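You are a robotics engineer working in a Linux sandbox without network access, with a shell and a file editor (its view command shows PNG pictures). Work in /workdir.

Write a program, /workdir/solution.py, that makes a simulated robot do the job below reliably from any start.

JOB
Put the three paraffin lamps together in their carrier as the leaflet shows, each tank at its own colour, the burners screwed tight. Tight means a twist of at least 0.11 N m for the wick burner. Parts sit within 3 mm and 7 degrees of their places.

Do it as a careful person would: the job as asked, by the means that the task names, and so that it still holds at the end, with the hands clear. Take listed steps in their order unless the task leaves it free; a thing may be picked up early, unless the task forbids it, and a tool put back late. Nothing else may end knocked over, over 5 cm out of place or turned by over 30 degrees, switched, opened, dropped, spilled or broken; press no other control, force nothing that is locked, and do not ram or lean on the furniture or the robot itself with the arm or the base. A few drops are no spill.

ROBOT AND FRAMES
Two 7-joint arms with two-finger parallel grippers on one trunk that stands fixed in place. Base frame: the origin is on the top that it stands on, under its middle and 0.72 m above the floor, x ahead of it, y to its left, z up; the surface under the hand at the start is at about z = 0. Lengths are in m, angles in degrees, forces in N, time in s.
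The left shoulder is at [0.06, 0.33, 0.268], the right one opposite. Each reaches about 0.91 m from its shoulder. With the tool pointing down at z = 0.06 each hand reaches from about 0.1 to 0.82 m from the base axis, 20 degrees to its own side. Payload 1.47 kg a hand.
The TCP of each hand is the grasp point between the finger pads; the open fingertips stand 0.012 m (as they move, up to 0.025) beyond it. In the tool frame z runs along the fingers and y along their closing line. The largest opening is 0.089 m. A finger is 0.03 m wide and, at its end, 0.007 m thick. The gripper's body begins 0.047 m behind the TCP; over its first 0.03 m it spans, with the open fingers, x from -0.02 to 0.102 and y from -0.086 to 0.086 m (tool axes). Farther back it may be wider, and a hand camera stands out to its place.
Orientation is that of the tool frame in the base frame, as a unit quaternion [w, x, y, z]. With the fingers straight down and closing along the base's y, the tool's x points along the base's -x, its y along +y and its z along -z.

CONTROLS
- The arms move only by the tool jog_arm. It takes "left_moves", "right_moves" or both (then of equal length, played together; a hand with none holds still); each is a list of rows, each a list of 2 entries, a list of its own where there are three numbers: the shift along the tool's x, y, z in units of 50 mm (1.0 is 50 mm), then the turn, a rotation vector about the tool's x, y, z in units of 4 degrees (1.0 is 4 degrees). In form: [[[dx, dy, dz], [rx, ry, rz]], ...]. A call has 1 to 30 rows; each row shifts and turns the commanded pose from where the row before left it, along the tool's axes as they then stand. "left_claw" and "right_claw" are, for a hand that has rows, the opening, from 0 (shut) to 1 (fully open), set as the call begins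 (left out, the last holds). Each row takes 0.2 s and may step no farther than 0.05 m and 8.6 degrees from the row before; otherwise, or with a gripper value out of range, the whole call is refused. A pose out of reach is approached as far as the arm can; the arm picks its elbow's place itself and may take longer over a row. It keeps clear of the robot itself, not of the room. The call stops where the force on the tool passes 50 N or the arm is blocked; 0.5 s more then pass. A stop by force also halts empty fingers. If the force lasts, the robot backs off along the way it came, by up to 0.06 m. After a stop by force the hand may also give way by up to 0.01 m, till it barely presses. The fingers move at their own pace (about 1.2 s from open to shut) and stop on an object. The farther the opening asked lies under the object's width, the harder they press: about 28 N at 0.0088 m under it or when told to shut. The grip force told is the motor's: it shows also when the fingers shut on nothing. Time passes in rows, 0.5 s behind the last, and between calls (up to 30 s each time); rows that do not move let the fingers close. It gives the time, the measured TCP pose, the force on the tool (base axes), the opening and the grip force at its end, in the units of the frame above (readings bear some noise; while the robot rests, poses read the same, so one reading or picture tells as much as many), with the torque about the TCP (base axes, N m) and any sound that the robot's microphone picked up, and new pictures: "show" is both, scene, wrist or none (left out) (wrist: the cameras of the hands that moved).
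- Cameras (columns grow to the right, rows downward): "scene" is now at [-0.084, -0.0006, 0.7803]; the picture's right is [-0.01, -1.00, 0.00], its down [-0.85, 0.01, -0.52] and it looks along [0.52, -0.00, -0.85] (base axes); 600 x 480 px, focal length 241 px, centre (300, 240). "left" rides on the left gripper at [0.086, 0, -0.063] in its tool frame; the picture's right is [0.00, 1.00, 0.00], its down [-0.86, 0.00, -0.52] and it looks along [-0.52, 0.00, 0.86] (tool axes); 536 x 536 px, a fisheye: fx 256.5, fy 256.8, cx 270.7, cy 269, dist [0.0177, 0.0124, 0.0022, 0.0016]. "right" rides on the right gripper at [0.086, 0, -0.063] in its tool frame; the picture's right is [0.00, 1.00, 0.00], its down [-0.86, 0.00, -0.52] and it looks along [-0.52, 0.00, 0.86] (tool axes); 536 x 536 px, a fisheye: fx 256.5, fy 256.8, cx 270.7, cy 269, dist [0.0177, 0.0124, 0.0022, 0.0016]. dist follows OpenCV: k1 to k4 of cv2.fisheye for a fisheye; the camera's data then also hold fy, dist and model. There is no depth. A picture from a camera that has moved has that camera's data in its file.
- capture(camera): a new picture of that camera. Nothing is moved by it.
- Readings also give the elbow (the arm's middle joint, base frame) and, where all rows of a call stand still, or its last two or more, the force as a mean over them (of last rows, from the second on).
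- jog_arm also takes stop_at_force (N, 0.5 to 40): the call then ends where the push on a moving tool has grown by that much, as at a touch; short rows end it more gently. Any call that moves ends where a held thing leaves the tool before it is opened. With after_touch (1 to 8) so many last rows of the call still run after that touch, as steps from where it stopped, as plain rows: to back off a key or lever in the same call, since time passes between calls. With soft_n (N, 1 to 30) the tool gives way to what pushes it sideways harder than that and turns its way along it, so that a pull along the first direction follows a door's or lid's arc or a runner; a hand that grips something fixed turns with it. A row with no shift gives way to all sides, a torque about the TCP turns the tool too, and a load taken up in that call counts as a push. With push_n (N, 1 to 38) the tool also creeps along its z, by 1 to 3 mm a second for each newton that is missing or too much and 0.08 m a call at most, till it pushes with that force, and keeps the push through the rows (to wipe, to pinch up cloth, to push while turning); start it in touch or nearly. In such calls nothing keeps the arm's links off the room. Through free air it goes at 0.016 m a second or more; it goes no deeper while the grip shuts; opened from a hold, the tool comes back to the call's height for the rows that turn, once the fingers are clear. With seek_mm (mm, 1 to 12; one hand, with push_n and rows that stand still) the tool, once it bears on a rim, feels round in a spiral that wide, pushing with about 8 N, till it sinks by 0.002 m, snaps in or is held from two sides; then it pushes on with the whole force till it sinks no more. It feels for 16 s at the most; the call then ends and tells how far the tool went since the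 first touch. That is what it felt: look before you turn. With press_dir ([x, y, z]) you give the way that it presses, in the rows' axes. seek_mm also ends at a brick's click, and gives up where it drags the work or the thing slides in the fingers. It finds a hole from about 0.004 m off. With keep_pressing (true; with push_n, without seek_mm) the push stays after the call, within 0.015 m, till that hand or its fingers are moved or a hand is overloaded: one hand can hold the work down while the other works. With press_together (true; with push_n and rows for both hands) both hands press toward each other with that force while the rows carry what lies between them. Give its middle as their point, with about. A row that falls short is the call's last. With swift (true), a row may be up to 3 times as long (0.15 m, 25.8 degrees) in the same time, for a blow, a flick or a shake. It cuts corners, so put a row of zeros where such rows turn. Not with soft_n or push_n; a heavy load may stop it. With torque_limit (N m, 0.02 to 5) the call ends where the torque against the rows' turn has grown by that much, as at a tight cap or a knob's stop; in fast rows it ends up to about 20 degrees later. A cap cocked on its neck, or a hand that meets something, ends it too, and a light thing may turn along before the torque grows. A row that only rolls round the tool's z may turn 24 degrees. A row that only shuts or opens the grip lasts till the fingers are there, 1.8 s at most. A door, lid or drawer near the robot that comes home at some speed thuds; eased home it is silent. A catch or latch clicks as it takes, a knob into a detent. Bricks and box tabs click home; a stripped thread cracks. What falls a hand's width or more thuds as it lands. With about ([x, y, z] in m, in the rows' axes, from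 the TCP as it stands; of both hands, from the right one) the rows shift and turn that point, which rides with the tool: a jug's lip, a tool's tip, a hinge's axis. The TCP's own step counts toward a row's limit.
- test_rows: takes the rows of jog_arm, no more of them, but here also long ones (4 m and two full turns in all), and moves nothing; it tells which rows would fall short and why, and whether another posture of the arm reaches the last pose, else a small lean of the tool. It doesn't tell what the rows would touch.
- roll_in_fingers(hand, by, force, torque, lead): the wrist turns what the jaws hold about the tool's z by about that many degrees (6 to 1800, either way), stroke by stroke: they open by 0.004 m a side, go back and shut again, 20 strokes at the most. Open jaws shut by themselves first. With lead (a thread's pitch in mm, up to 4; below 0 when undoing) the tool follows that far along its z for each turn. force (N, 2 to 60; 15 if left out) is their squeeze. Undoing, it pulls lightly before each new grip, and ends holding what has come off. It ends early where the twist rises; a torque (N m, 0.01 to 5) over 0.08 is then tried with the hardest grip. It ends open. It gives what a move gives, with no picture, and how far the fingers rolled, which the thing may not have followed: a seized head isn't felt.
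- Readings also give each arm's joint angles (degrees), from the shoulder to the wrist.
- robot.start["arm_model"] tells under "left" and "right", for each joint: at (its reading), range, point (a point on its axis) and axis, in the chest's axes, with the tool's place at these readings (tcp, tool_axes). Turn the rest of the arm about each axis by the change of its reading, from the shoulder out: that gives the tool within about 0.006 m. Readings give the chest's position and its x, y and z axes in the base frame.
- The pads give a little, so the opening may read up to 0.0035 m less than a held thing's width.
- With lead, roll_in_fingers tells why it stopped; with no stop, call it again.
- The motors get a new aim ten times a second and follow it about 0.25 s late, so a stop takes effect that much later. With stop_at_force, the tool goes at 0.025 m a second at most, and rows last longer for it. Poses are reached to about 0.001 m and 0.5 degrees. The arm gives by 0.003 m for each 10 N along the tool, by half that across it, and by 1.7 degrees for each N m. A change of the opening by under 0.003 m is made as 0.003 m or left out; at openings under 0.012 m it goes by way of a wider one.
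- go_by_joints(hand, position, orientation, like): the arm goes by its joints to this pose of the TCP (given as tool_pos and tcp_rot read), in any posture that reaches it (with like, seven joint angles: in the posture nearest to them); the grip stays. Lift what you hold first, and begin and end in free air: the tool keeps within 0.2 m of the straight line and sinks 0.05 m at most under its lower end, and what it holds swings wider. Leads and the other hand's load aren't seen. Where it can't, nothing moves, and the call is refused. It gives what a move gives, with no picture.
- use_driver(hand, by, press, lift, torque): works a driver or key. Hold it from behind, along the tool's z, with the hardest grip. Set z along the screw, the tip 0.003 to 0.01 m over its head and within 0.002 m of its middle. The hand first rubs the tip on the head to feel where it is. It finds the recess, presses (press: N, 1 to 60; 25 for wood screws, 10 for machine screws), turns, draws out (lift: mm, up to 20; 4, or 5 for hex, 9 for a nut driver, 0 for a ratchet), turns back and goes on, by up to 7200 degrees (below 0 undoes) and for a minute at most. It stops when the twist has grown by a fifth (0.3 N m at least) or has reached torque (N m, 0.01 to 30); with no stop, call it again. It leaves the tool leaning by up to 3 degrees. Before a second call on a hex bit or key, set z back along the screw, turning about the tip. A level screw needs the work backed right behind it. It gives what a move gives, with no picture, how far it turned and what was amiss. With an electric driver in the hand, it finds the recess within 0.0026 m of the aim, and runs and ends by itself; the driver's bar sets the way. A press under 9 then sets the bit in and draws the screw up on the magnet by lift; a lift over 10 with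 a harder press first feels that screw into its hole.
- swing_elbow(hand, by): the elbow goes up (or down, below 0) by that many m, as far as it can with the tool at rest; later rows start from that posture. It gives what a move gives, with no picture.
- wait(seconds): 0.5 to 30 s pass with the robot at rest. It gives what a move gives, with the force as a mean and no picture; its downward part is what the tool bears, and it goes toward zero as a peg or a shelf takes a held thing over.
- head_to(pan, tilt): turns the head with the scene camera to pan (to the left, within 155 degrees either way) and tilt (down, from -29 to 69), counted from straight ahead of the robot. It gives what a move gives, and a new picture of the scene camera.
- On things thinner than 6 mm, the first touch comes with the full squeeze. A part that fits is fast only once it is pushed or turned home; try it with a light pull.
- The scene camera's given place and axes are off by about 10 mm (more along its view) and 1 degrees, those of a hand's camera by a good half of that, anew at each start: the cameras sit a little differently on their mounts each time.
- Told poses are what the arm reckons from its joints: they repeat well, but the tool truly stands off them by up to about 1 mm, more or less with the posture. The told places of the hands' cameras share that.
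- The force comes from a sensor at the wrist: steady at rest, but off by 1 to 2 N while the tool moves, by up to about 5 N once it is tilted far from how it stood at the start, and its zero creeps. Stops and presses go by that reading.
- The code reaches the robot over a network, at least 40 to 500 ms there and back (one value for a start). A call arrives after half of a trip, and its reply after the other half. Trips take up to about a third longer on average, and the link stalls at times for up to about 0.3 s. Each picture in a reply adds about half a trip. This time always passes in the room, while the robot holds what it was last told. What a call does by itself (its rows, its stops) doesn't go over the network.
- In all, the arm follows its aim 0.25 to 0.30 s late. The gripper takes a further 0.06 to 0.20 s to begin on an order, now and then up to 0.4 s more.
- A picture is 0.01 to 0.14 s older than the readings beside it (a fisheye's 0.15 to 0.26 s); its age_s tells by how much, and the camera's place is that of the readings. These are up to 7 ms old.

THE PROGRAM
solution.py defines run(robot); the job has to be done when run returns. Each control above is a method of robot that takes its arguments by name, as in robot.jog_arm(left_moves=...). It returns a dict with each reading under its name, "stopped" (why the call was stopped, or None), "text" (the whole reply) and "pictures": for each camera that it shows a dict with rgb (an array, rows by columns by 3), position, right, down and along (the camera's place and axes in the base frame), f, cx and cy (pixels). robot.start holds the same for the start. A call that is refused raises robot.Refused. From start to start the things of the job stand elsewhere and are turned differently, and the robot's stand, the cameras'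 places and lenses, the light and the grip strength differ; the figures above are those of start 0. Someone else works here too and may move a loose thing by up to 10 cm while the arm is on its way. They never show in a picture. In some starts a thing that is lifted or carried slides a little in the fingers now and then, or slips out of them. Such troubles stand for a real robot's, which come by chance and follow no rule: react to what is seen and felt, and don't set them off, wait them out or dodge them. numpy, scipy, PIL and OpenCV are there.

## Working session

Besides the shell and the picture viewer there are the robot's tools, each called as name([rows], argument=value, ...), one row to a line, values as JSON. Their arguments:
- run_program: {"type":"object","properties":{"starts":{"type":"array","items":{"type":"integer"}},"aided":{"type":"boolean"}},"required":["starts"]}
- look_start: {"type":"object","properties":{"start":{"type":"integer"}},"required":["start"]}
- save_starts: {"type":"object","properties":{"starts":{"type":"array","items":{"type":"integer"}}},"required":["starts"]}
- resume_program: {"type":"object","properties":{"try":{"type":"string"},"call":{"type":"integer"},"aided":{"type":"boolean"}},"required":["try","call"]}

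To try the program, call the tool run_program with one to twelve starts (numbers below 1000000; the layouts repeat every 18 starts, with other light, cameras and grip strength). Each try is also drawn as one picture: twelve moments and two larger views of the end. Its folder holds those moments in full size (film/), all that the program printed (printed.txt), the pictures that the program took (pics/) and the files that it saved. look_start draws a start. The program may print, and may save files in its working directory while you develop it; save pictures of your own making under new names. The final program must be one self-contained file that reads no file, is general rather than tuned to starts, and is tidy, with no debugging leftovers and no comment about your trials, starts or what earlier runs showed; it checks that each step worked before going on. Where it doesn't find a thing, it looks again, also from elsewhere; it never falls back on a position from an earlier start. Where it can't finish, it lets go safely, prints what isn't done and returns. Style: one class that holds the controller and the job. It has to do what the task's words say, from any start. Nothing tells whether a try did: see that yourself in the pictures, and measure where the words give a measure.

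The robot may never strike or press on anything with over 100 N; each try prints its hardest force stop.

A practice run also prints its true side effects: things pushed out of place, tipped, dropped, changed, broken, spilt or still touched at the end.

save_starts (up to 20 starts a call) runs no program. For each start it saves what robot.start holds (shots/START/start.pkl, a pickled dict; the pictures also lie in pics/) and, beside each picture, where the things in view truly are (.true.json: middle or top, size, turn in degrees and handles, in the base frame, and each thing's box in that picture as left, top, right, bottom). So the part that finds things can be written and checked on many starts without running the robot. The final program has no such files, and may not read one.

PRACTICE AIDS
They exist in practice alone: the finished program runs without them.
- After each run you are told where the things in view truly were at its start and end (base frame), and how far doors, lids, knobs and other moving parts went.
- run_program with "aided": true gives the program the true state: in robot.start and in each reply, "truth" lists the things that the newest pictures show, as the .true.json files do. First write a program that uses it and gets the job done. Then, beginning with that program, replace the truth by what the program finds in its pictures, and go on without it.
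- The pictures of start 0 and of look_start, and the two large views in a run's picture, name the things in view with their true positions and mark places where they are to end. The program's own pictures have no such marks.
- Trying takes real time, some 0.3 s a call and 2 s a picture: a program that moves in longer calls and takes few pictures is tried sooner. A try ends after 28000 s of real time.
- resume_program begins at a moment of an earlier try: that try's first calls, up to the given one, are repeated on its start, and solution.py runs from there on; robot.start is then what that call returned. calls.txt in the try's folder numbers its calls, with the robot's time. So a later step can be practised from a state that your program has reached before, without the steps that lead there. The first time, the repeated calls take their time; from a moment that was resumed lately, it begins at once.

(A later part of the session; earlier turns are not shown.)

```bash
cd /workdir; cat src/d_vision.py
```

```text
    # Seeing

    def make_view(self, hand, picture):
        """A wrist picture with its camera, its colour maps and how far it sees past the robot itself."""
        told = shift(*picture["position"])
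        told[:3, :3] = Rotation.from_matrix(np.array([picture["right"], picture["down"], picture["along"]]).T).as_matrix()
        rgb = np.ascontiguousarray(picture["rgb"], np.uint8)
        view = Record(hand=hand, told=told, pose=told @ self.correction[hand], tool=told @ invert(CAMERA_MOUNT),
                      lens=np.r_[picture["dist"][::-1], 1], focal=np.array([picture["f"], picture["fy"]]),
                      centre=np.array([picture["cx"], picture["cy"]]), rgb=rgb, maps=colour_maps(rgb),
                      robot=np.vstack([self.robot_balls(h, self.joints(h)) for h in HANDS]))
        self.shade(view)
        return view

    @staticmethod
    def shade(view):
        rows, columns = view.rgb.shape[:2]
        view.coverage = None
        view.range = np.zeros((rows, columns), np.float32)
        cv2.circle(view.range, (columns // 2, rows // 2), int(0.53 * columns), 9.0, -1)
        view.range[:5] = view.range[-5:] = view.range[:, :5] = view.range[:, -5:] = 0
        offsets, radii = view.robot[:, :3] - view.pose[:3, 3], view.robot[:, 3]
        lengths = np.linalg.norm(offsets, axis=1)
        across = unit(np.cross(offsets, view.pose[:3, 0]))
        around = np.linspace(0, 2 * np.pi, 16, endpoint=False)[:, None, None]
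        rims = offsets + 1.2 * radii[:, None] * (np.cos(around) * across + np.sin(around) * np.cross(unit(offsets), across))
        pixels = project(view, rims + view.pose[:3, 3]).round().astype(np.int32)
        shown = (lengths > 1.5 * radii) & (angle(offsets, view.pose[:3, 2]) < 85)
        for i in sorted(np.flatnonzero(shown), key=lambda i: -lengths[i]):
            cv2.fillConvexPoly(view.range, pixels[:, i].copy(), float(lengths[i]))

    def is_visible(self, view, points, without=()):
        """Which points a view shows, past the robot and the other things."""
        eye = view.pose[:3, 3]
        lengths, rays = np.linalg.norm(points - eye, axis=1), unit(points - eye)
        column, row = np.clip(project(view, points).round().astype(int), 0, len(view.range) - 1).T
        visible = lengths < view.range[row, column]
        for thing in self.things:
            if thing.kind != "room" and not any(thing is other for other in without):
                away = thing.pose[:3, 3] - eye
                near = np.flatnonzero(visible & (away @ away - (rays @ away) ** 2 < mesh(thing.kind).radius ** 2))
                if len(near):
                    hits = depths(thing.kind, -away @ thing.pose[:3, :3], rays[near] @ thing.pose[:3, :3])
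                    visible[near] = hits.min(1) > lengths[near] - 0.002
        return visible

    def borders(self, thing, pose, views, reach):
        """For each view, the visible outline of a thing at this pose and the borders found near it."""
        for view in views:
            points, outward, colours = outline(thing.kind, apply(invert(pose), view.pose[:3, 3]))
            points, outward = apply(pose, points), outward @ pose[:3, :3].T
            seen = self.is_visible(view, points, [thing]) if len(points) else []
            if np.sum(seen) > 5:
                points, outward, colours = points[seen], outward[seen], colours[seen]
                yield view, points, outward, colours, *find_borders(view, points, outward, colours, reach)

    def likeness(self, thing, pose, views, missed=20.0, granted=0.0):
        """The share of a thing's visible outline that the views bear out, with so many points missed or granted before."""
        found, total = granted, missed + granted
        for *_, colours, offsets, clear, _ in self.borders(thing, pose, views, 0.002):
            faint = colours == COLOURS.index("glass")
            found += np.sum(clear * np.exp(-(offsets / np.where(faint, 4, 1.3)) ** 2) * np.where(faint, 0.5, 1))
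            total += np.sum(np.where(faint, 0.5, 1))
        return found / total

    def fit(self, thing, pose, views, spread, reaches, pivot=None, calibrate=None):
        """Refine a pose until the thing's outline lies on the borders in the views.

        The spread tells how far the pose may be off, in millimetres along and degrees about the axes of the pivot.
        With a hand to calibrate, the place of its camera is refined along with it. The last unknown is a common
        swelling of the outline, so that blur isn't taken for nearness.
        """
        if pivot is None:
            pivot = shift(*apply(pose, UP * LOOKS[thing.kind].middle) if thing.kind in LOOKS else pose[:3, 3])
        prior = np.r_[np.multiply(spread, np.repeat([0.001, np.pi / 180], 3)), np.repeat([0.008, 0.012], 3), 0.5] ** -2.0
        first, moved = invert(pivot) @ pose, np.zeros(13)
        for reach in reaches:
            rows = []
            for view, points, outward, colours, offsets, clear, pixel in self.borders(thing, pose, views, reach / 1000):
                slopes = [np.c_[outward @ frame[:3, :3], np.cross(points - frame[:3, 3], outward) @ frame[:3, :3]]
                          for frame in (shift(*(pivot[:3, :3] @ moved[:3])) @ pivot, view.pose)]
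                noise = pixel * np.where(colours == COLOURS.index("glass"), 5, 1)
                rows.append(np.c_[slopes[0], slopes[1] * -float(view.hand == calibrate), pixel, offsets * pixel, clear, noise])
            if not rows:
                break
            rows = np.vstack(rows)
            slopes, (misses, clear, noise), step = rows[:, :13], rows[:, 13:].T, np.zeros(13)
            for tolerance in (0.5, 0.3, 0.15):
                outlier = (misses - slopes @ step) / (tolerance * reach / 1000 + 0.4 * noise)
                weighted = slopes.T * clear / (3 * noise * (1 + outlier ** 2)) ** 2
                step = np.linalg.solve(weighted @ slopes + np.diag(prior), weighted @ misses - prior * moved)
            moved[:12] += step[:12]
            pose = pivot @ nudge(moved) @ first
            if calibrate:
                self.correction[calibrate] = self.correction[calibrate] @ nudge(step[6:])
                for view in views:
                    view.pose = view.told @ self.correction[view.hand]
        return pose

    def best_fit(self, thing, poses, views, spread, reach=10):
        """The likeness and the refined pose of the best of several guesses."""
        for keep, reaches in ((5, (reach, 0.7 * reach)), (2, (5, 4, 3)), (1, (2, 1.5, 1))):
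            poses = [self.fit(thing, pose, views, spread, reaches) for pose in poses]
            poses = sorted(poses, key=lambda pose: -self.likeness(thing, pose, views, 150 * len(views)))[:keep]
        return self.likeness(thing, poses[0], views), poses[0]

    def views_of(self, point, views, count=3):
        """The nearest views that show a point."""
        def remoteness(view):
            probes = np.asarray(point) + 0.02 * np.array([[1, 0, 0], [0, 1, 0], [-1, 0, 0], [0, -1, 0]])
            fixed = [thing for thing in self.things if thing.kind not in ("leaflet", "stand")]
            return np.linalg.norm(point - view.pose[:3, 3]) + 0.3 * np.sum(~self.is_visible(view, probes, fixed))
        ranked = sorted(((remoteness(view), i) for i, view in enumerate(views)))
        return [views[i] for far, i in ranked[:count] if far < 0.9]

    def from_above(self, views, colour, height):
        """How much of a colour the views see at one height over each cell of the floor plan, and how well they see it."""
        points = np.dstack([FLOOR_PLAN, np.full(FLOOR_PLAN.shape[:2], height)])
        total, weights = np.zeros((2, *points.shape[:2]), np.float32)
        for view in views:
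            if view.coverage is None:
                eye, coarse = view.pose[:3, 3], (points * [1, 1, 0] + 0.03 * UP)[1::3, 1::3]
                small = [thing for thing in self.things if thing.kind not in ("leaflet", "stand")]
                seen = self.is_visible(view, coarse.reshape(-1, 3), small).reshape(coarse.shape[:2])
                seen &= self.on_table(eye + (coarse - eye) * eye[2] / (eye[2] - 0.03))
                view.coverage = seen * (1 + (np.linalg.norm(coarse - eye, axis=2) / 0.35) ** 2) ** -3
            weight = cv2.resize(view.coverage, points.shape[1::-1])
            total += weight * sample(view.maps[COLOURS.index(colour)], project(view, points))
            weights += weight
        return total / (weights + 1e-6), ramp(weights, 0.003, 0.02)

    def on_table(self, points):
        if self.room.pose is None:
            return np.ones(points.shape[:-1], bool)
        return np.all(np.abs(apply(invert(self.room.pose), points)[..., :2] - [0.05, 0]) < [0.395, 0.595], -1)

    def find_carrier(self, views):
        """The carrier's pose from its three coloured strips, or None."""
        found = []
        for view in views:
            plans = [np.multiply(*self.from_above([view], paint, 0.0285)) for paint in PAINTS]
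            scores = np.array([sum(np.minimum(patch_mean(plan, (-0.052, -0.034), (y - 0.029, y + 0.029), yaw), 0.5)
                                   - patch_mean(plan, (-0.07, -0.016), (y - 0.04, y + 0.04), yaw)
                                   for plan, y in zip(plans, POCKETS.values())) for yaw in range(-40, 41, 8)])
            yaw, *cell = np.unravel_index(scores.argmax(), scores.shape)
            guess = shift(*FLOOR_PLAN[tuple(cell)]) @ turn("z", 8 * yaw - 40)
            likeness, pose = self.best_fit(self.carrier, [guess], [view], [10, 10, 0.3, 0.1, 0.1, 5])
            if likeness > 0.25 and scores.max() > 0.35:
                found.append((np.linalg.norm(pose[:3, 3] - view.pose[:3, 3]) - likeness, pose))
        return min(found, key=lambda pair: pair[0])[1] if found else None

    def find_board(self, kind, views):
        """The rack or the rail, by the reddish hue of the board that it stands on. It is looked for on its side."""
        hue, seen = self.from_above(views, "board", 0.008)
        local = apply(invert(self.room.pose), np.dstack([FLOOR_PLAN, 0 * hue]))
        plan = seen * np.clip(hue - np.median(hue[seen > 0.5]) - 0.05, -0.06, 0.06)
        plan *= local[..., 1] * (1 if kind == "rack" else -1) > 0.15
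        board, yaws = SHAPES[kind][0], heading(self.room.pose[:3, 0]) + np.arange(-30, 31, 3)
        scores = np.array([patch_mean(plan, *(board.pose[:2, 3, None] + np.outer(board.half[:2], [-1, 1])), yaw) for yaw in yaws])
        yaw, *cell = np.unravel_index(scores.argmax(), scores.shape)
        thing = Record(kind=kind, pose=shift(*FLOOR_PLAN[tuple(cell)]) @ turn("z", yaws[yaw]))
        close = self.views_of(apply(thing.pose, [0, 0.05, 0.04]), views, 5)
        thing.likeness, thing.pose = self.best_fit(thing, [thing.pose], close, [10, 10, 0.1, 0.1, 0.1, 5], 15)
        return thing

    def ground(self, spot):
        """The height of the table, board or carrier under a spot."""
        eye = np.r_[spot[:2], 1.0]
        return max(1 - depths(t.kind, apply(invert(t.pose), eye), -t.pose[2:3, :3]).min()
                   for t in self.things if t.kind in ("room", "carrier", "rack", "rail"))

    def identify(self, part, poses, views):
        """Give a part the likeliest of some poses, squared up where it stands upright."""
        part.likeness, pose = self.best_fit(part, poses, views, [8, 8, 4, 8, 8, 15])
        is_round = len(spins(part.kind)) > 2
        if tilt(pose) < 4 and part.kind != "reflector":
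            pose = shift(*pose[:3, 3]) if is_round else level(pose)
            pose = self.fit(part, pose, views, [3, 3, 2, 0.01, 0.01, 0.01 if is_round else 3], (3, 2, 1.5, 1))
        elif is_round:
            pose = pose @ turn("z", heading(pose[2, :2]))
        part.pose = pose
        if part.kind == "chimney" and tilt(pose) > 45:
            part.likeness -= 0.25
        return part

    def find_parts(self, kind, views, tries=6):
        """Parts of a kind that the views show and that aren't known yet, the likeliest first."""
        look, spots, found, others = LOOKS[kind], [], [], [t for t in self.things if t.kind in LOOKS]
        for height in {"burner": (0.022, 0.055), "reflector": (0.004,)}.get(kind, (0.7 * look.middle + 0.005,)):
            plan, seen = self.from_above(views, look.colour, height)
            if kind in ("chimney", "reflector"):
                tinted = [s for t in self.things if t.kind in ("carrier", "leaflet") for s in placed(t.pose, SHAPES[t.kind])]
                seen *= distance(np.dstack([FLOOR_PLAN, 0 * plan + 0.01]), tinted) > 0.012
                for other in others:
                    seen *= np.linalg.norm(FLOOR_PLAN - middle(other)[:2], axis=2) > {"tank": 0.055, "burner": 0.04}.get(family(other.kind), 0)
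            near, wide = [ndimage.gaussian_filter(plan * seen, size / CELL) / (ndimage.gaussian_filter(seen, size / CELL) + 1e-6)
                          for size in (look.size, 2.5 * look.size)]
            spots += [np.r_[spot, height] for spot in peaks(seen * (near - wide - 0.01), tries, 0.02)]
        for spot in spots:
            close = self.views_of(spot, views)
            if close and all(np.linalg.norm(middle(other)[:2] - spot[:2]) > 0.015 for other in others):
                poses = [p for p in resting_poses(kind, spot[:2], 0.011 if spot[2] > 0.05 else 0.004)
                         if kind != "burner" or (p[2, 2] > 0.9) == (spot[2] > 0.05)]
                found.append(self.identify(Record(kind=kind, tries=0), poses, close))
        found.sort(key=lambda part: -part.likeness)
        return [part for i, part in enumerate(found) if part.likeness > look.enough
                and all(np.linalg.norm(middle(part) - middle(other)) > 0.025 for other in found[:i] + others)]
```

```bash
cd /workdir; cat src/e_job.py; cat dev/t_job.py
```

```text
    # Looking around

    def look(self, hand, opening=None):
        """A view from where the hand is, once it has come to rest."""
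        if opening is None:
            reply = self.command("jog_arm", **{hand + "_moves": [[[0, 0, 0], [0, 0, 0]]]}, show="wrist")
        else:
            reply = self.set_opening(hand, opening, show="wrist")
        view = self.make_view(hand, reply["pictures"][hand])
        if self.held[hand]:
            self.held[hand].pose = view.tool @ self.held[hand].grip
        return view

    def look_from(self, hand, poses, penalties=0.0, margin=0.012):
        """A list with the view from the most convenient of some tool poses, empty if none can be reached."""
        return [] if self.go_to_best(hand, poses, penalties, margin) is None else [self.look(hand)]

    def look_at(self, hand, point, away, eyes):
        """The same for a view of a point, from another side than the given eyes."""
        ways = [(yaw, pitch) for yaw in range(0, 360, 30) for pitch in (0, -20, 20)]
        poses = [shift(*point) @ turn("z", yaw) @ DOWNWARD @ turn("y", pitch) @ shift(-0.01, 0, -away) for yaw, pitch in ways]
        penalties = [abs(pitch) / 10 + sum(30 * np.exp(-(angle((pose @ CAMERA_MOUNT)[:3, 3] - point, eye - point) / 22) ** 2)
                                           for eye in eyes) for pose, (_, pitch) in zip(poses, ways)]
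        return self.look_from(hand, poses, np.array(penalties))

    def overlook(self, hand, offset=0.0):
        """Views of the hand's side of the table from high up."""
        side, views = 1 if hand == "left" else -1, []
        for x, y, yaw in ((0.02, 0.3, 90), (0.25, 0.38, 0), (0.1, 0.33, -90), (-0.02, 0.42, 180)):
            station = self.room.pose @ shift(x + offset, side * (y - offset), 0.29)
            views += self.look_from(hand, [station @ turn("z", side * yaw + more) @ DOWNWARD @ turn("y", pitch)
                                           for more in (0, -30, 30) for pitch in (0, 12)], margin=0.02)
        return views

    def locate_carrier(self, hand, views):
        """Find the carrier in these views, or else from high up."""
        for y in (0.0, 0.15, -0.15, 0.3, -0.3, None):
            pose = self.find_carrier(views)
            if pose is not None:
                return level(pose)
            if y is not None:
                views = self.look_from(hand, [shift(0.25, y, 0.33) @ turn("z", yaw) @ DOWNWARD for yaw in (0, 30, -30)])
        raise Stuck("the carrier can't be found")

    def calibrate(self, hand, views):
        """Look at the carrier's strips from all sides, and refine the camera's place with these and the given views."""
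        close = []
        for yaws, back in (((0, 20, -20), (0.02, 0, 0.13)), ((90, 70, 110), (0, 0, 0.11)),
                           ((180, 150, -150), (0.04, 0, 0.11)), ((-90, -70, -110), (0, 0, 0.11))):
            close += self.look_from(hand, [self.carrier.pose @ shift(-0.043, 0, 0.028) @ turn("z", yaw) @ DOWNWARD
                                           @ shift(*-np.array(back)) for yaw in yaws])
        self.carrier.pose = self.fit(self.carrier, self.carrier.pose, close + views, [10, 10, 0.01, 0.01, 0.01, 3],
                                     (30, 20, 12, 8, 5, 3, 2, 1, 1), calibrate=hand)
        for view in views:
            self.shade(view)
        return self.likeness(self.carrier, self.carrier.pose, close) > 0.55

    def survey(self):
        """Find the carrier, calibrate both cameras on it, and find what else is on the table."""
        views = [self.make_view(hand, self.robot.start["pictures"][hand]) for hand in HANDS]
        for hand in HANDS:
            if self.tool(hand)[2, 3] < 0.32:
                self.rise(hand, 0.33 - self.tool(hand)[2, 3])
        self.room.pose = self.carrier.pose = self.locate_carrier("left", views)
        leaflet = Record(kind="leaflet", pose=self.room.pose @ shift(0.133))
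        self.things += [self.room, self.carrier, leaflet]
        for hand in ("right", "left"):
            for _ in range(3):
                views += self.overlook(hand)
                views += self.look_from(hand, [self.carrier.pose @ shift(-0.043, 0, 0.028) @ turn("z", yaw) @ DOWNWARD
                                               @ turn("y", 15) @ shift(-0.03, 0, -0.27) for yaw in (0, 20, -20)])
                if self.calibrate(hand, [view for view in views if view.hand == hand]):
                    break
                self.correction[hand], views = np.eye(4), [view for view in views if view.hand != hand]
                self.carrier.pose = self.locate_carrier(hand, [])
            else:
                raise Stuck(f"the {hand} camera can't be calibrated")
            self.room.pose, leaflet.pose = self.carrier.pose, self.carrier.pose @ shift(0.133)
        leaflet.pose = self.best_fit(leaflet, [leaflet.pose], views, [10, 10, 0.1, 0.1, 2, 3], 15)[1]
        rack, rail = self.find_board("rack", views), self.find_board("rail", views)
        self.things += [rack, rail, *[Record(kind="reflector", pose=rail.pose @ shift(x, 0, 0.008), tries=0) for x in SLOTS]]
        self.take_stock(views)
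        self.unexplored = False

    def missing(self):
        """How many parts of each kind have no known whereabouts."""
        counts = {kind: sum(p.kind == kind for p in self.places) - sum(t.kind == kind for t in self.things) for kind in LOOKS}
        return {kind: count for kind, count in counts.items() if count > 0}

    def take_stock(self, views):
        for kind, count in self.missing().items():
            self.things += self.find_parts(kind, views, 3 + count)[:count]

    def forget(self, part):
        self.things = [thing for thing in self.things if thing is not part]

    def search(self, hand, around=None):
        """Look for the missing parts: around a point first, then over the whole table."""
        views, self.unexplored = [], True
        for _ in range(0 if around is None else 4):
            views += self.look_at(hand, np.r_[around[:2], 0.02], 0.2, [view.pose[:3, 3] for view in views])
            if len(views) > 1:
                self.take_stock(views)
            if not self.missing():
                break
        for looker, offset in itertools.product((hand, OTHER[hand]), (0.05, -0.1)):
            if self.missing():
                views = views[-4:] + self.overlook(looker, offset)
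                self.take_stock(views)
        self.unexplored = False

    def loose_parts(self):
        taken = [place.part for place in self.places] + list(self.held.values())
        return [thing for thing in self.things if thing.kind in LOOKS and not any(thing is part for part in taken)]

    def has_gone(self, thing, view):
        pose = self.fit(thing, thing.pose, [view], [3, 3, 1, 2, 2, 3], (5, 3, 2))
        return self.likeness(thing, pose, [view], missed=0, granted=20) < 0.3

    def inspect(self, part, views):
        """Measure a part in close views and check on its neighbours. What is no longer in its place is looked for."""
        spot = middle(part)
        others = [] if part.kind == "reflector" else resting_poses(part.kind, spot[:2], self.ground(spot))
        self.identify(part, [part.pose, *others], views)
        there = part.likeness > 0.8 * LOOKS[part.kind].enough and not self.has_gone(part, views[-1])
        gone = [other for other in self.loose_parts() if other is not part and other.kind != "reflector"
                and np.linalg.norm(middle(other) - spot) < 0.17 and self.has_gone(other, views[-1])]
        for thing in gone + ([] if there else [part]):
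            self.forget(thing)
        if gone or not there:
            self.search(views[-1].hand, middle(gone[0]) if there else spot)
        return there and not gone

    # Seats

    def place(self, step, paint):
        return next(place for place in self.places if (place.step, place.paint) == (step, paint))

    def base(self, place):
        return self.carrier if place.step == "tank" else self.place(STEPS[place.step].base, place.paint).part

    def seat(self, place):
        return level(self.base(place).pose) @ shift(y=POCKETS[place.paint] * (place.step == "tank")) @ STEPS[place.step].seat

    def relocate(self, thing, pose):
        """Note a thing's new pose, and with it that of all that sits on it."""
        for place in self.places:
            if place.part and self.base(place) is thing:
                self.relocate(place.part, pose @ invert(thing.pose) @ place.part.pose)
        thing.pose = pose

    def measure_base(self, place, view):
        """Refine where the seat's base stands. Tells whether it is about where it was."""
        if self.has_gone(self.carrier, view):
            self.relocate(self.carrier, self.locate_carrier(view.hand, [view]))
            return False
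        base = self.base(place)
        self.relocate(base, self.fit(base, base.pose, [view], [2, 2, 0.05, 0.01, 0.01, 0.01 if base.kind == "burner" else 1],
                                     (5, 3, 2, 1.5, 1, 1)))
        return True

    # Planning

    def rate_taking(self, hand, part, tools, width):
        """The postures in which to hover before taking a part at each of these tool poses, and the costs."""
        paths = [[tool @ shift(z=-HOVER), tool @ shift(z=-0.02), tool, shift(z=0.05) @ tool] for tool in tools]
        balls = np.vstack([gripper_balls(width + SPARE), gripper_balls(width)])
        postures, costs = self.rate(hand, paths, balls, self.surroundings(hand, [part]))
        return postures[:, 0], costs

    def rate_setting(self, hand, part, grip, width, goals, entry):
        """The same for setting a held part down at each goal and each of its spins, with the tool poses."""
        tools = [goal @ spin @ grip for goal in goals for spin in spins(part.kind)]
        balls = np.vstack([gripper_balls(width + SPARE), gripper_balls(width)])
        postures, costs = self.rate(hand, [[shift(z=entry + 0.02) @ tool, tool] for tool in tools], balls,
                                    self.surroundings(hand, [part]), 0.0005)
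        return postures[:, 0], costs, tools

    def stopovers(self, hand, part, lean):
        """Resting poses with this lean, on the bare table near a part, from which the hand can take it more easily."""
        spots = FLOOR_PLAN[::14, ::14].reshape(-1, 2)
        over = np.c_[spots, np.full(len(spots), 0.065)]
        room, reach = distance(over, self.solids([part, self.room])), np.linalg.norm(spots - self.arms[hand].points[1, :2], axis=1)
        costs = np.linalg.norm(spots - middle(part)[:2], axis=1) + 2 * np.abs(reach - 0.38) - 6 * room
        inside = np.all([self.on_table(over + edge) for edge in 0.08 * np.r_[np.eye(3), -np.eye(3)]], 0)
        goals = [pose for i in [i for i in np.argsort(costs) if room[i] > 0.066 and inside[i]][:6]
                 for pose in resting_poses(part.kind, spots[i], 0) if abs(tilt(pose) - lean) < 1]
        if not goals:
            return []
        side, pitch = STEPS[family(part.kind)].sides[0], max(lean - 40, 0)
        options = [grip for signed in {pitch, -pitch} for grip in grips(part.kind, side, signed, 0.002)[::3]]
        costs = self.rate_taking(hand, part, [goal @ grip for goal in goals for grip in options], side[2])[1]
        costs = costs.reshape(len(goals), -1).min(1)
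        return [goals[i] for i in np.argsort(costs)[:4] if np.isfinite(costs[i])]

    def plan_with(self, hand, part, goals, steepest):
        """The cheapest way for a hand to take a part so that it can be set at one of the goals."""
        step, best = STEPS[family(part.kind)], Record(cost=np.inf)
        holds = [(0.008, 0)] + [(0.002, 0), (0.004, 0.007), (0.004, -0.007)] * int(tilt(part.pose) > 30)
        ways = [Record(pitch=pitch, side=side, hold=hold, centred=pitch == hold[1] == 0)
                for pitch in range(-steepest, steepest + 1, 10) for side in step.sides for hold in holds]
        for way in ways:
            way.penalty = (abs(way.pitch) / 12 + 2 * (way.side != step.sides[0]) + 2.5 * (way.hold != holds[0])
                           + 3 * (part.kind == "burner" and not way.centred))
        for way in sorted(ways, key=lambda way: way.penalty):
            if best.cost < way.penalty + 4.5 or not goals:
                break
            options, width = grips(part.kind, way.side, way.pitch, *way.hold), way.side[2]
            postures, costs = self.rate_taking(hand, part, [part.pose @ grip for grip in options], width)
            for i in np.argsort(costs)[:1 if step.spins > 2 else 2]:
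                if way.penalty + costs[i] + 1 < best.cost:
                    cost = way.penalty + costs[i] + self.rate_setting(hand, part, options[i], width, goals, step.entry)[1].min()
                    if cost < best.cost:
                        best = Record(cost=cost, hand=hand, grip=options[i], width=width, pitch=way.pitch, centred=way.centred,
                                      goals=goals, posture=postures[i], hover=part.pose @ options[i] @ shift(z=-HOVER))
        return best

    def plan(self, part, place, hands):
        """How to take a part to its seat or, where that can't be done in one go, to a stopover. None if there is no way."""
        leans = [lean for lean in LOOKS[part.kind].tilts[:2] if lean or part.kind != "burner"]
        for lean in [None] + leans * (part.kind != "reflector"):
            best = Record(cost=np.inf)
            for hand in hands:
                if best.cost > 11:
                    plan = (self.plan_with(hand, part, [self.seat(place)], 70 if part.kind == "burner" else 20) if lean is None
                            else self.plan_with(hand, part, self.stopovers(hand, part, lean), 110))
                    plan.cost += 3 * (hand != hands[0])
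                    best = min(best, plan, key=lambda plan: plan.cost)
            if np.isfinite(best.cost):
                best.final = lean is None
                return best
        return None

    # Handling

    def approach(self, part, place):
        """Measure a part from two sides and bring an open hand over it. Gives the plan for it, or None."""
        leftward = middle(part)[1] - self.room.pose[1, 3] + 0.15 * (int(self.is_parked("right")) - int(self.is_parked("left")))
        plan = self.plan(part, place, HANDS if leftward > 0 else HANDS[::-1])
        if plan is None or not self.park(OTHER[plan.hand]):
            return None
        hand, top = plan.hand, apply(part.pose, mesh(part.kind).corners)[:, 2].max()
        views = self.look_at(hand, np.r_[middle(part)[:2], top], 0.07, [(plan.hover @ CAMERA_MOUNT)[:3, 3]])
        for _ in range(3):
            if not self.travel(hand, plan.posture):
                return None
            views.append(self.look(hand, plan.width + SPARE))
            plan = self.inspect(part, views[-2:]) and self.plan(part, place, (hand,))
            if not plan:
                return None
            if (np.abs(plan.posture - self.joints(hand)).max() < 0.5 and self.opening(hand) > plan.width + SPARE - 0.004
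< truncated lines 253-267 >
...  part.width, self.held[hand] = self.opening(hand), part
                return True
            self.set_opening(hand, plan.width + SPARE)
        self.glide(hand, plan.hover)
        return False

    def holds(self, hand):
        """Whether the part is still between the fingers. If not, it is looked for."""
        part = self.held[hand]
        if self.opening(hand) > 0.5 * part.width:
            return True
        self.held[hand] = None
        self.forget(part)
        self.set_opening(hand, 0.06)
        self.search(hand, self.tool(hand)[:3, 3])
        return False

    def release(self, hand, **options):
        """Open the fingers and go straight up. Gives the view from there."""
        part, self.held[hand] = self.held[hand], None
        part.pose = self.tool(hand) @ part.grip
        if self.opening(hand) < part.width + 0.006:
            self.set_opening(hand, part.width + SPARE)
        self.rise(hand, HOVER)
        return self.look(hand)

    def carry(self, hand, goals, entry):
        """Take the held part to hover over one of the goals. Gives the goal that it hovers over, or None."""
        part = self.held[hand]
        foot = (self.tool(hand) @ part.grip)[2, 3]
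        self.rise(hand, max(0.05, goals[0][2, 3] + entry + 0.025 - foot))
        postures, costs, tools = self.rate_setting(hand, part, invert(part.grip), part.width, goals, entry)
        for i in np.argsort(costs)[:4]:
            if self.opening(hand) > 0.5 * part.width and np.isfinite(costs[i]) and self.travel(hand, postures[i]):
                return tools[i] @ part.grip
        return None

    def measure_held(self, view):
        """Refine how the part sits in the fingers, where it may have slid."""
        part = self.held[view.hand]
        part.pose = self.fit(part, part.pose, [view], [0.5, 0.3, 1.5, 0.05, 0.4, 0.3], (6, 4, 3, 2, 1.5, 1), view.tool @ shift(z=0.015))
        part.grip = invert(view.tool) @ part.pose

    def lower(self, hand, goal, entry, push):
        """Let the held part down until it touches. Gives how far its foot then stands above the goal."""
        part = self.held[hand]
        tool = goal @ invert(part.grip)
        self.glide(hand, shift(z=entry + 0.006) @ tool)
        self.glide(hand, shift(z=entry + 0.004) @ tool, shift(z=-0.006) @ tool, stop_at_force=push)
        return (self.tool(hand) @ part.grip)[2, 3] - goal[2, 3]

    def insert(self, hand, place, spin):
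        """Set the held part into its seat, looking again and shifting a little whenever it lands on the rim."""
        step, part = STEPS[place.step], self.held[hand]
        for x, y in ((0, 0), (0, 0), (1, 0), (-1, 0), (0, 1), (0, -1), (2, 0), (-2, 0)):
            view = self.look(hand)
            if self.opening(hand) < 0.5 * part.width or not self.measure_base(place, view):
                return False
            self.measure_held(view)
            across = level(self.tool(hand))[:3, :3] @ [0.001 * x, 0.001 * y, 0]
            if self.lower(hand, shift(*across) @ self.seat(place) @ spin, step.entry, step.push) < step.slack:
                return self.opening(hand) > 0.5 * part.width
            self.rise(hand, self.seat(place)[2, 3] + step.entry + 0.015 - (self.tool(hand) @ part.grip)[2, 3])
        return False

    def screw(self, hand):
        """Turn the held burner until it is tight."""
        for _ in range(2):
            reply = self.command("roll_in_fingers", hand=hand, by=1500, force=20, torque=TIGHTENING, lead=2.0)
            if "rose to the torque" in reply["text"]:
                return True
        return False

    def confirm(self, place, part, view):
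        """Whether a part that has been let go sits in its seat. It is measured anew if it doesn't seem to."""
        seat = self.seat(place)
        part.pose = self.fit(part, seat @ self.nearest_spin(part, seat), [view], [1.5, 1.5, 0.3, 0.5, 0.5, 1], (4, 3, 2, 1.5, 1))
        if is_at(part, seat) and not self.has_gone(part, view):
            return True
        views = [view] + self.look_at(view.hand, middle(part), 0.1, [view.pose[:3, 3]])
        return self.inspect(part, views) and self.measure_base(place, views[-1]) and is_at(part, self.seat(place))

    @staticmethod
    def nearest_spin(part, seat):
        return max(spins(part.kind), key=lambda spin: (seat @ spin)[:3, 0] @ part.pose[:3, 0])

    def put_down(self, hand, goals):
        """Stand the held part on the table, or where it came from."""
        goal = self.carry(hand, goals, 0.03)
        if self.holds(hand):
            part = self.held[hand]
            self.measure_held(self.look(hand))
            if goal is None:
                goal = self.tool(hand) @ part.grip
                goal[2, 3] = 0
            self.lower(hand, goal, 0.03 if part.kind in ("burner", "reflector") else 0.005, 4)
            self.release(hand)

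    def install(self, part, place):
        """One try at bringing a part into its place, or at least nearer to that."""
        plan = self.approach(part, place)
        if plan is None or not self.grasp(part, plan):
            return
        hand, step, origin = plan.hand, STEPS[place.step], part.pose
        if not plan.final:
            return self.put_down(hand, plan.goals)
        if not (part.kind == "burner" and is_at(part, shift(z=0.003) @ self.seat(place), 0.005)):
            for _ in range(2):
                goal = self.carry(hand, [self.seat(place)], step.entry)
                if goal is not None and self.insert(hand, place, invert(self.seat(place)) @ goal):
                    break
                if not self.holds(hand):
                    return
            else:
                return self.put_down(hand, [origin] if tilt(origin) < 4 else self.stopovers(hand, part, LOOKS[part.kind].tilts[part.kind == "burner"]))
        done = part.kind != "burner" or plan.centred and self.screw(hand)
        view = self.release(hand)
        if done and self.confirm(place, part, view):
            place.part = part

    def do_step(self, step):
        """Fill the three places of a step, the farthest from the parts first."""
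        for _ in range(14):
            places = [place for place in self.places if place.step == step and place.part is None]
            if not places:
                return
            parts = [part for part in self.loose_parts() if family(part.kind) == step]
            if not parts:
                self.search("left" if step in ("tank", "burner") else "right")
                if all(family(part.kind) != step for part in self.loose_parts()):
                    raise Stuck(f"a {step} can't be found")
                continue
            pairs = [(part, place) for part in parts for place in places if place.kind == part.kind]
            part, place = min(pairs, key=lambda pair: self.urgency(*pair))
            part.tries += 1
            self.install(part, place)
        if any(place.step == step and place.part is None for place in self.places):
            raise Stuck(f"a {step} can't be put in")

    def urgency(self, part, place):
        """A rank for taking this part to this place next, the lowest first."""
        side, seat = np.sign(middle(part)[1] - self.room.pose[1, 3]), self.seat(place)
        if is_at(part, seat, 0.01, 20):
            return part.tries - 3
        height = apply(part.pose, mesh(part.kind).corners)[:, 2].max()
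        return part.tries + side * POCKETS[place.paint] - height + 0.1 * abs(middle(part)[1] - self.room.pose[1, 3])

    def run(self):
        try:
            self.survey()
            for step in STEPS:
                self.do_step(step)
        except (Stuck, self.robot.Refused) as problem:
            print("Giving up:", problem)
        for hand in HANDS:
            if self.held[hand]:
                self.put_down(hand, self.stopovers(hand, self.held[hand], 0))
            self.park(hand)
        left = [f"{place.step} of the {place.paint} lamp" for place in self.places if place.part is None]
        print("Not done: " + ", ".join(left) if left else "The three lamps are put together.")
    # dev
import pickle, time, traceback
np.set_printoptions(precision=4,suppress=True,linewidth=200)
def kind_of(t):
    n=t['name']
    if 'rail' in n or 'rack' in n or 'board' in n: return None
    return n.split()[0]+' tank' if 'tank' in n else 'burner' if 'wick' in n else 'dome' if 'dome' in n else 'chimney' if 'glass' in n else 'reflector' if 'reflector' in n else 'carrier' if 'carrier' in n else None
CEN=dict(tank=[.0053,0,.023],burner=[0,0,.03],dome=[0,0,.0125],chimney=[0,0,.048],reflector=[0,0,.0465],carrier=[0,0,.026])
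def mm(v): return '['+' '.join('%.1f'%(x*1e3) for x in v)+']'
def six(d): return mm(d[:3,3])+'<'+' '.join('%.1f'%x for x in Rotation.from_matrix(d[:3,:3]).as_rotvec(degrees=True))+'>'
class Logged(LampJob):
    def __init__(s,robot):
        s.log=open('log.txt','w'); s.snaps=open('snaps.pkl','wb'); s.t0=time.time(); s.ncall=0; s.truth=robot.start.get('truth') or []; s.errors=0; s.story=[]
        super().__init__(robot); pickle.dump({k:v for k,v in robot.start.items() if k!='pictures'},s.snaps)
    def note(s,*a): print(*a,file=s.log); s.log.flush()
    def say(s,*a): s.note('**',*a); s.story.append(' '.join(map(str,a)))
    def command(s,name,**k):
        t=time.time(); h=k.get('hand') or k.get('camera') or ('left' if 'left_moves' in k else 'right'); s.ncall+=1
        try: o=super().command(name,**k)
        except s.robot.Refused as e:
            s.say('REFUSED',s.ncall,name); s.note(h,'from',s.reading[h+'_joint angles'],'to',np.round(k.get('like',[]),1).tolist(),np.round(k.get('position',[]),3),str(e)[:300]); raise
        r=s.reading; extra={a:(round(b,3) if isinstance(b,float) else b) for a,b in k.items() if a not in('hand','position','orientation','like','camera') and not a.endswith('_moves')}
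        s.truth=o.get('truth') or s.truth; off=np.abs(np.array(k['like'])-r[h+'_joint angles']).max() if 'like' in k else 0
        s.note(' ',s.ncall,'%.1f'%r['clock'],name[:4],h[0],r[h+'_tool_pos'],np.round(r[h+'_joint angles']).astype(int).tolist(),'w',r[h+'_gripper_width'],'F',r[h+'_contact_force'],extra or '','OFF %s'%np.round(k['like']).astype(int).tolist() if off>12 else '',(o.get('stopped') or '')[:160],[(a,b) for a,b in o.items() if 'sound' in a or 'hear' in a] or '')
        if name=='roll_in_fingers' or 'heard' in o['text'] or 'thud' in o['text']: s.note('TEXT',o['text'][:900].replace('\n',' '))
        if o.get('stopped') and 'as much as was asked' not in o['stopped'] and name!='roll_in_fingers': s.say('STOPPED',s.ncall,name,o['stopped'][:70])
        if o.get('pictures'):
            for hand,p in o['pictures'].items():
                pickle.dump(dict(call=s.ncall,hand=hand,pic={a:b for a,b in p.items() if a!='rgb'},truth=o.get('truth'),reading={a:b for a,b in r.items() if a not in('pictures','truth','text')},
                    things=[vars(t) for t in s.things],held={a:[i for i,t in enumerate(s.things) if t is b] for a,b in s.held.items()},correction=s.correction,stack=[f.name for f in traceback.extract_stack()[-7:-1]]),s.snaps); s.snaps.flush()
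        return o
    def true(s,part,pose=None,frame=None):
        pose=part.pose if pose is None else pose; c=apply(pose,CEN[family(part.kind)]); T=[t for t in s.truth if kind_of(t)==part.kind]
        if not T: return 'unseen'
        t=min(T,key=lambda t:np.linalg.norm(t['centre']-c)); d=t['centre']-c
        return 'true-est '+mm(d if frame is None else d@frame[:3,:3])+' tilt %d/%.1f yaw %d/%.1f'%(t['tilt'],tilt(pose),t['yaw'],heading(pose[:3,0])-90)
    def survey(s):
        super().survey(); s.note('SURVEY',s.missing(),[six(s.correction[h]) for h in HANDS])
        for t in s.things[1:]: s.note('   ',t.kind,six(t.pose),round(getattr(t,'likeness',0),2))
        if s.missing(): s.say('missing',s.missing())
    def plan(s,part,place,hands):
        t=time.process_time(); p=super().plan(part,place,hands)
        s.note('PLAN',part.kind,middle(part).round(3),'tilt %.0f'%tilt(part.pose),p and(p.hand,'pitch',p.pitch,'cost %.1f'%p.cost,p.final,p.centred),'cpu %.1f'%(time.process_time()-t))
        if p is None: s.say('NOPLAN',s.ncall,part.kind)
        return p
    def travel(s,h,g):
        r=super().travel(h,g)
        if not r: s.say('NOROUTE',s.ncall,h); s.note(np.degrees(g).round())
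        return r
    def identify(s,part,poses,views):
        r=super().identify(part,poses,views)
        if not s.unexplored: s.note('IDENT',part.kind,'%.2f'%part.likeness,s.true(part))
        return r
    def search(s,*a): s.say('SEARCH',s.ncall,s.missing()); super().search(*a); s.say('->',s.ncall,s.missing())
    def grasp(s,part,plan):
        r=super().grasp(part,plan); T=s.tool(plan.hand)
        s.note('GRASP',r,s.opening(plan.hand),r and six(part.grip@plan.grip),r and s.true(part,T@part.grip,T))
        if not r: s.say('MISSED',s.ncall,part.kind)
        return r
    def measure_held(s,view):
        part=s.held[view.hand]; g=part.grip; before=s.true(part,view.tool@g,view.tool); super().measure_held(view); c=CEN[family(part.kind)]
        s.note('HELD',part.kind,'prior:',before,'| moved',mm(apply(part.grip,c)-apply(g,c)),'foot',mm(part.grip[:3,3]-g[:3,3]),'like %.2f'%s.likeness(part,part.pose,[view]),'| reading-view',six(invert(view.tool)@s.tool(view.hand)))
    def measure_base(s,place,view):
        b=s.base(place); P=b.pose; r=super().measure_base(place,view)
        s.note('BASE',b.kind,r,six(invert(level(P))@level(b.pose)),'like %.2f'%s.likeness(b,b.pose,[view]),s.true(b))
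        if not r: s.say('CARRIER MOVED',s.ncall)
        return r
    def lower(s,hand,goal,entry,push):
        g=super().lower(hand,goal,entry,push); part=s.held[hand]; s.note('LOWER',part.kind,'gap %.1f'%(g*1e3),'off',mm(((s.tool(hand)@part.grip)-goal)[:2,3]),s.true(part,s.tool(hand)@part.grip))
        if g>STEPS[family(part.kind)].slack: s.say('rim',s.ncall,family(part.kind),'%.0f'%(g*1e3))
        return g
    def screw(s,hand):
        z=s.tool(hand)[2,3]; r=super().screw(hand); s.note('SCREW',r,'sank %.1f'%((z-s.tool(hand)[2,3])*1e3))
        if not r: s.say('NOT TIGHT',s.ncall)
        return r
    def confirm(s,place,part,view):
        n=s.ncall; r=super().confirm(place,part,view); s.note('CONFIRM',place.paint,part.kind,r,six(invert(s.seat(place))@part.pose),'like %.2f'%s.likeness(part,part.pose,[view]),s.true(part,s.seat(place)))
        if not r or s.ncall>n: s.say('confirm',s.ncall,part.kind,r)
        return r
    def install(s,part,place):
        s.note('INSTALL',place.paint,place.step,s.reading['clock'])
        try: super().install(part,place)
        except (Stuck,s.robot.Refused): raise
        except Exception:
            s.errors+=1; s.say('ERROR',s.ncall,traceback.format_exc()[-400:])
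            if s.errors>2 or any(s.held.values()): raise Stuck('errors')
def run(robot):
    j=Logged(robot)
    try: j.run()
    finally: print('real',round(time.time()-j.t0),'sim',j.reading['clock'],'calls',j.ncall,'; '.join(j.story)[:900])
```

```bash
cd /workdir; sed -n 245,272p src/e_job.py; cat src/[a-z]_*.py dev/t_job.py > solution.py; python -c "import ast;ast.parse(open('solution.py').read())"
```

```text
        for _ in range(3):
            if not self.travel(hand, plan.posture):
                return None
            views.append(self.look(hand, plan.width + SPARE))
            plan = self.inspect(part, views[-2:]) and self.plan(part, place, (hand,))
            if not plan:
                return None
            if (np.abs(plan.posture - self.joints(hand)).max() < 0.5 and self.opening(hand) > plan.width + SPARE - 0.004
                    and np.linalg.norm((plan.hover - self.tool(hand))[:3, 3]) < 0.015):
                return plan
        return None

    def grasp(self, part, plan):
        """Go down on a part and shut the fingers. If they don't find it, they open and come back."""
        hand, goal = plan.hand, part.pose @ plan.grip
        self.glide(hand, goal @ shift(z=0.01 - HOVER), goal, stop_at_force=8)
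        if np.linalg.norm((self.tool(hand) - goal)[:3, 3]) < 0.003:
            self.set_opening(hand, 0)
            if abs(self.opening(hand) - plan.width) < min(0.004, 0.5 * plan.width):
                miss = invert(self.tool(hand)) @ goal
                pitch = Rotation.from_matrix(miss[:3, :3]).as_rotvec()[1]
                part.grip = nudge([miss[0, 3], 0, miss[2, 3], 0, pitch, 0]) @ invert(plan.grip)
                part.width, self.held[hand] = self.opening(hand), part
                return True
            self.set_opening(hand, plan.width + SPARE)
        self.glide(hand, plan.hover)
        return False
```

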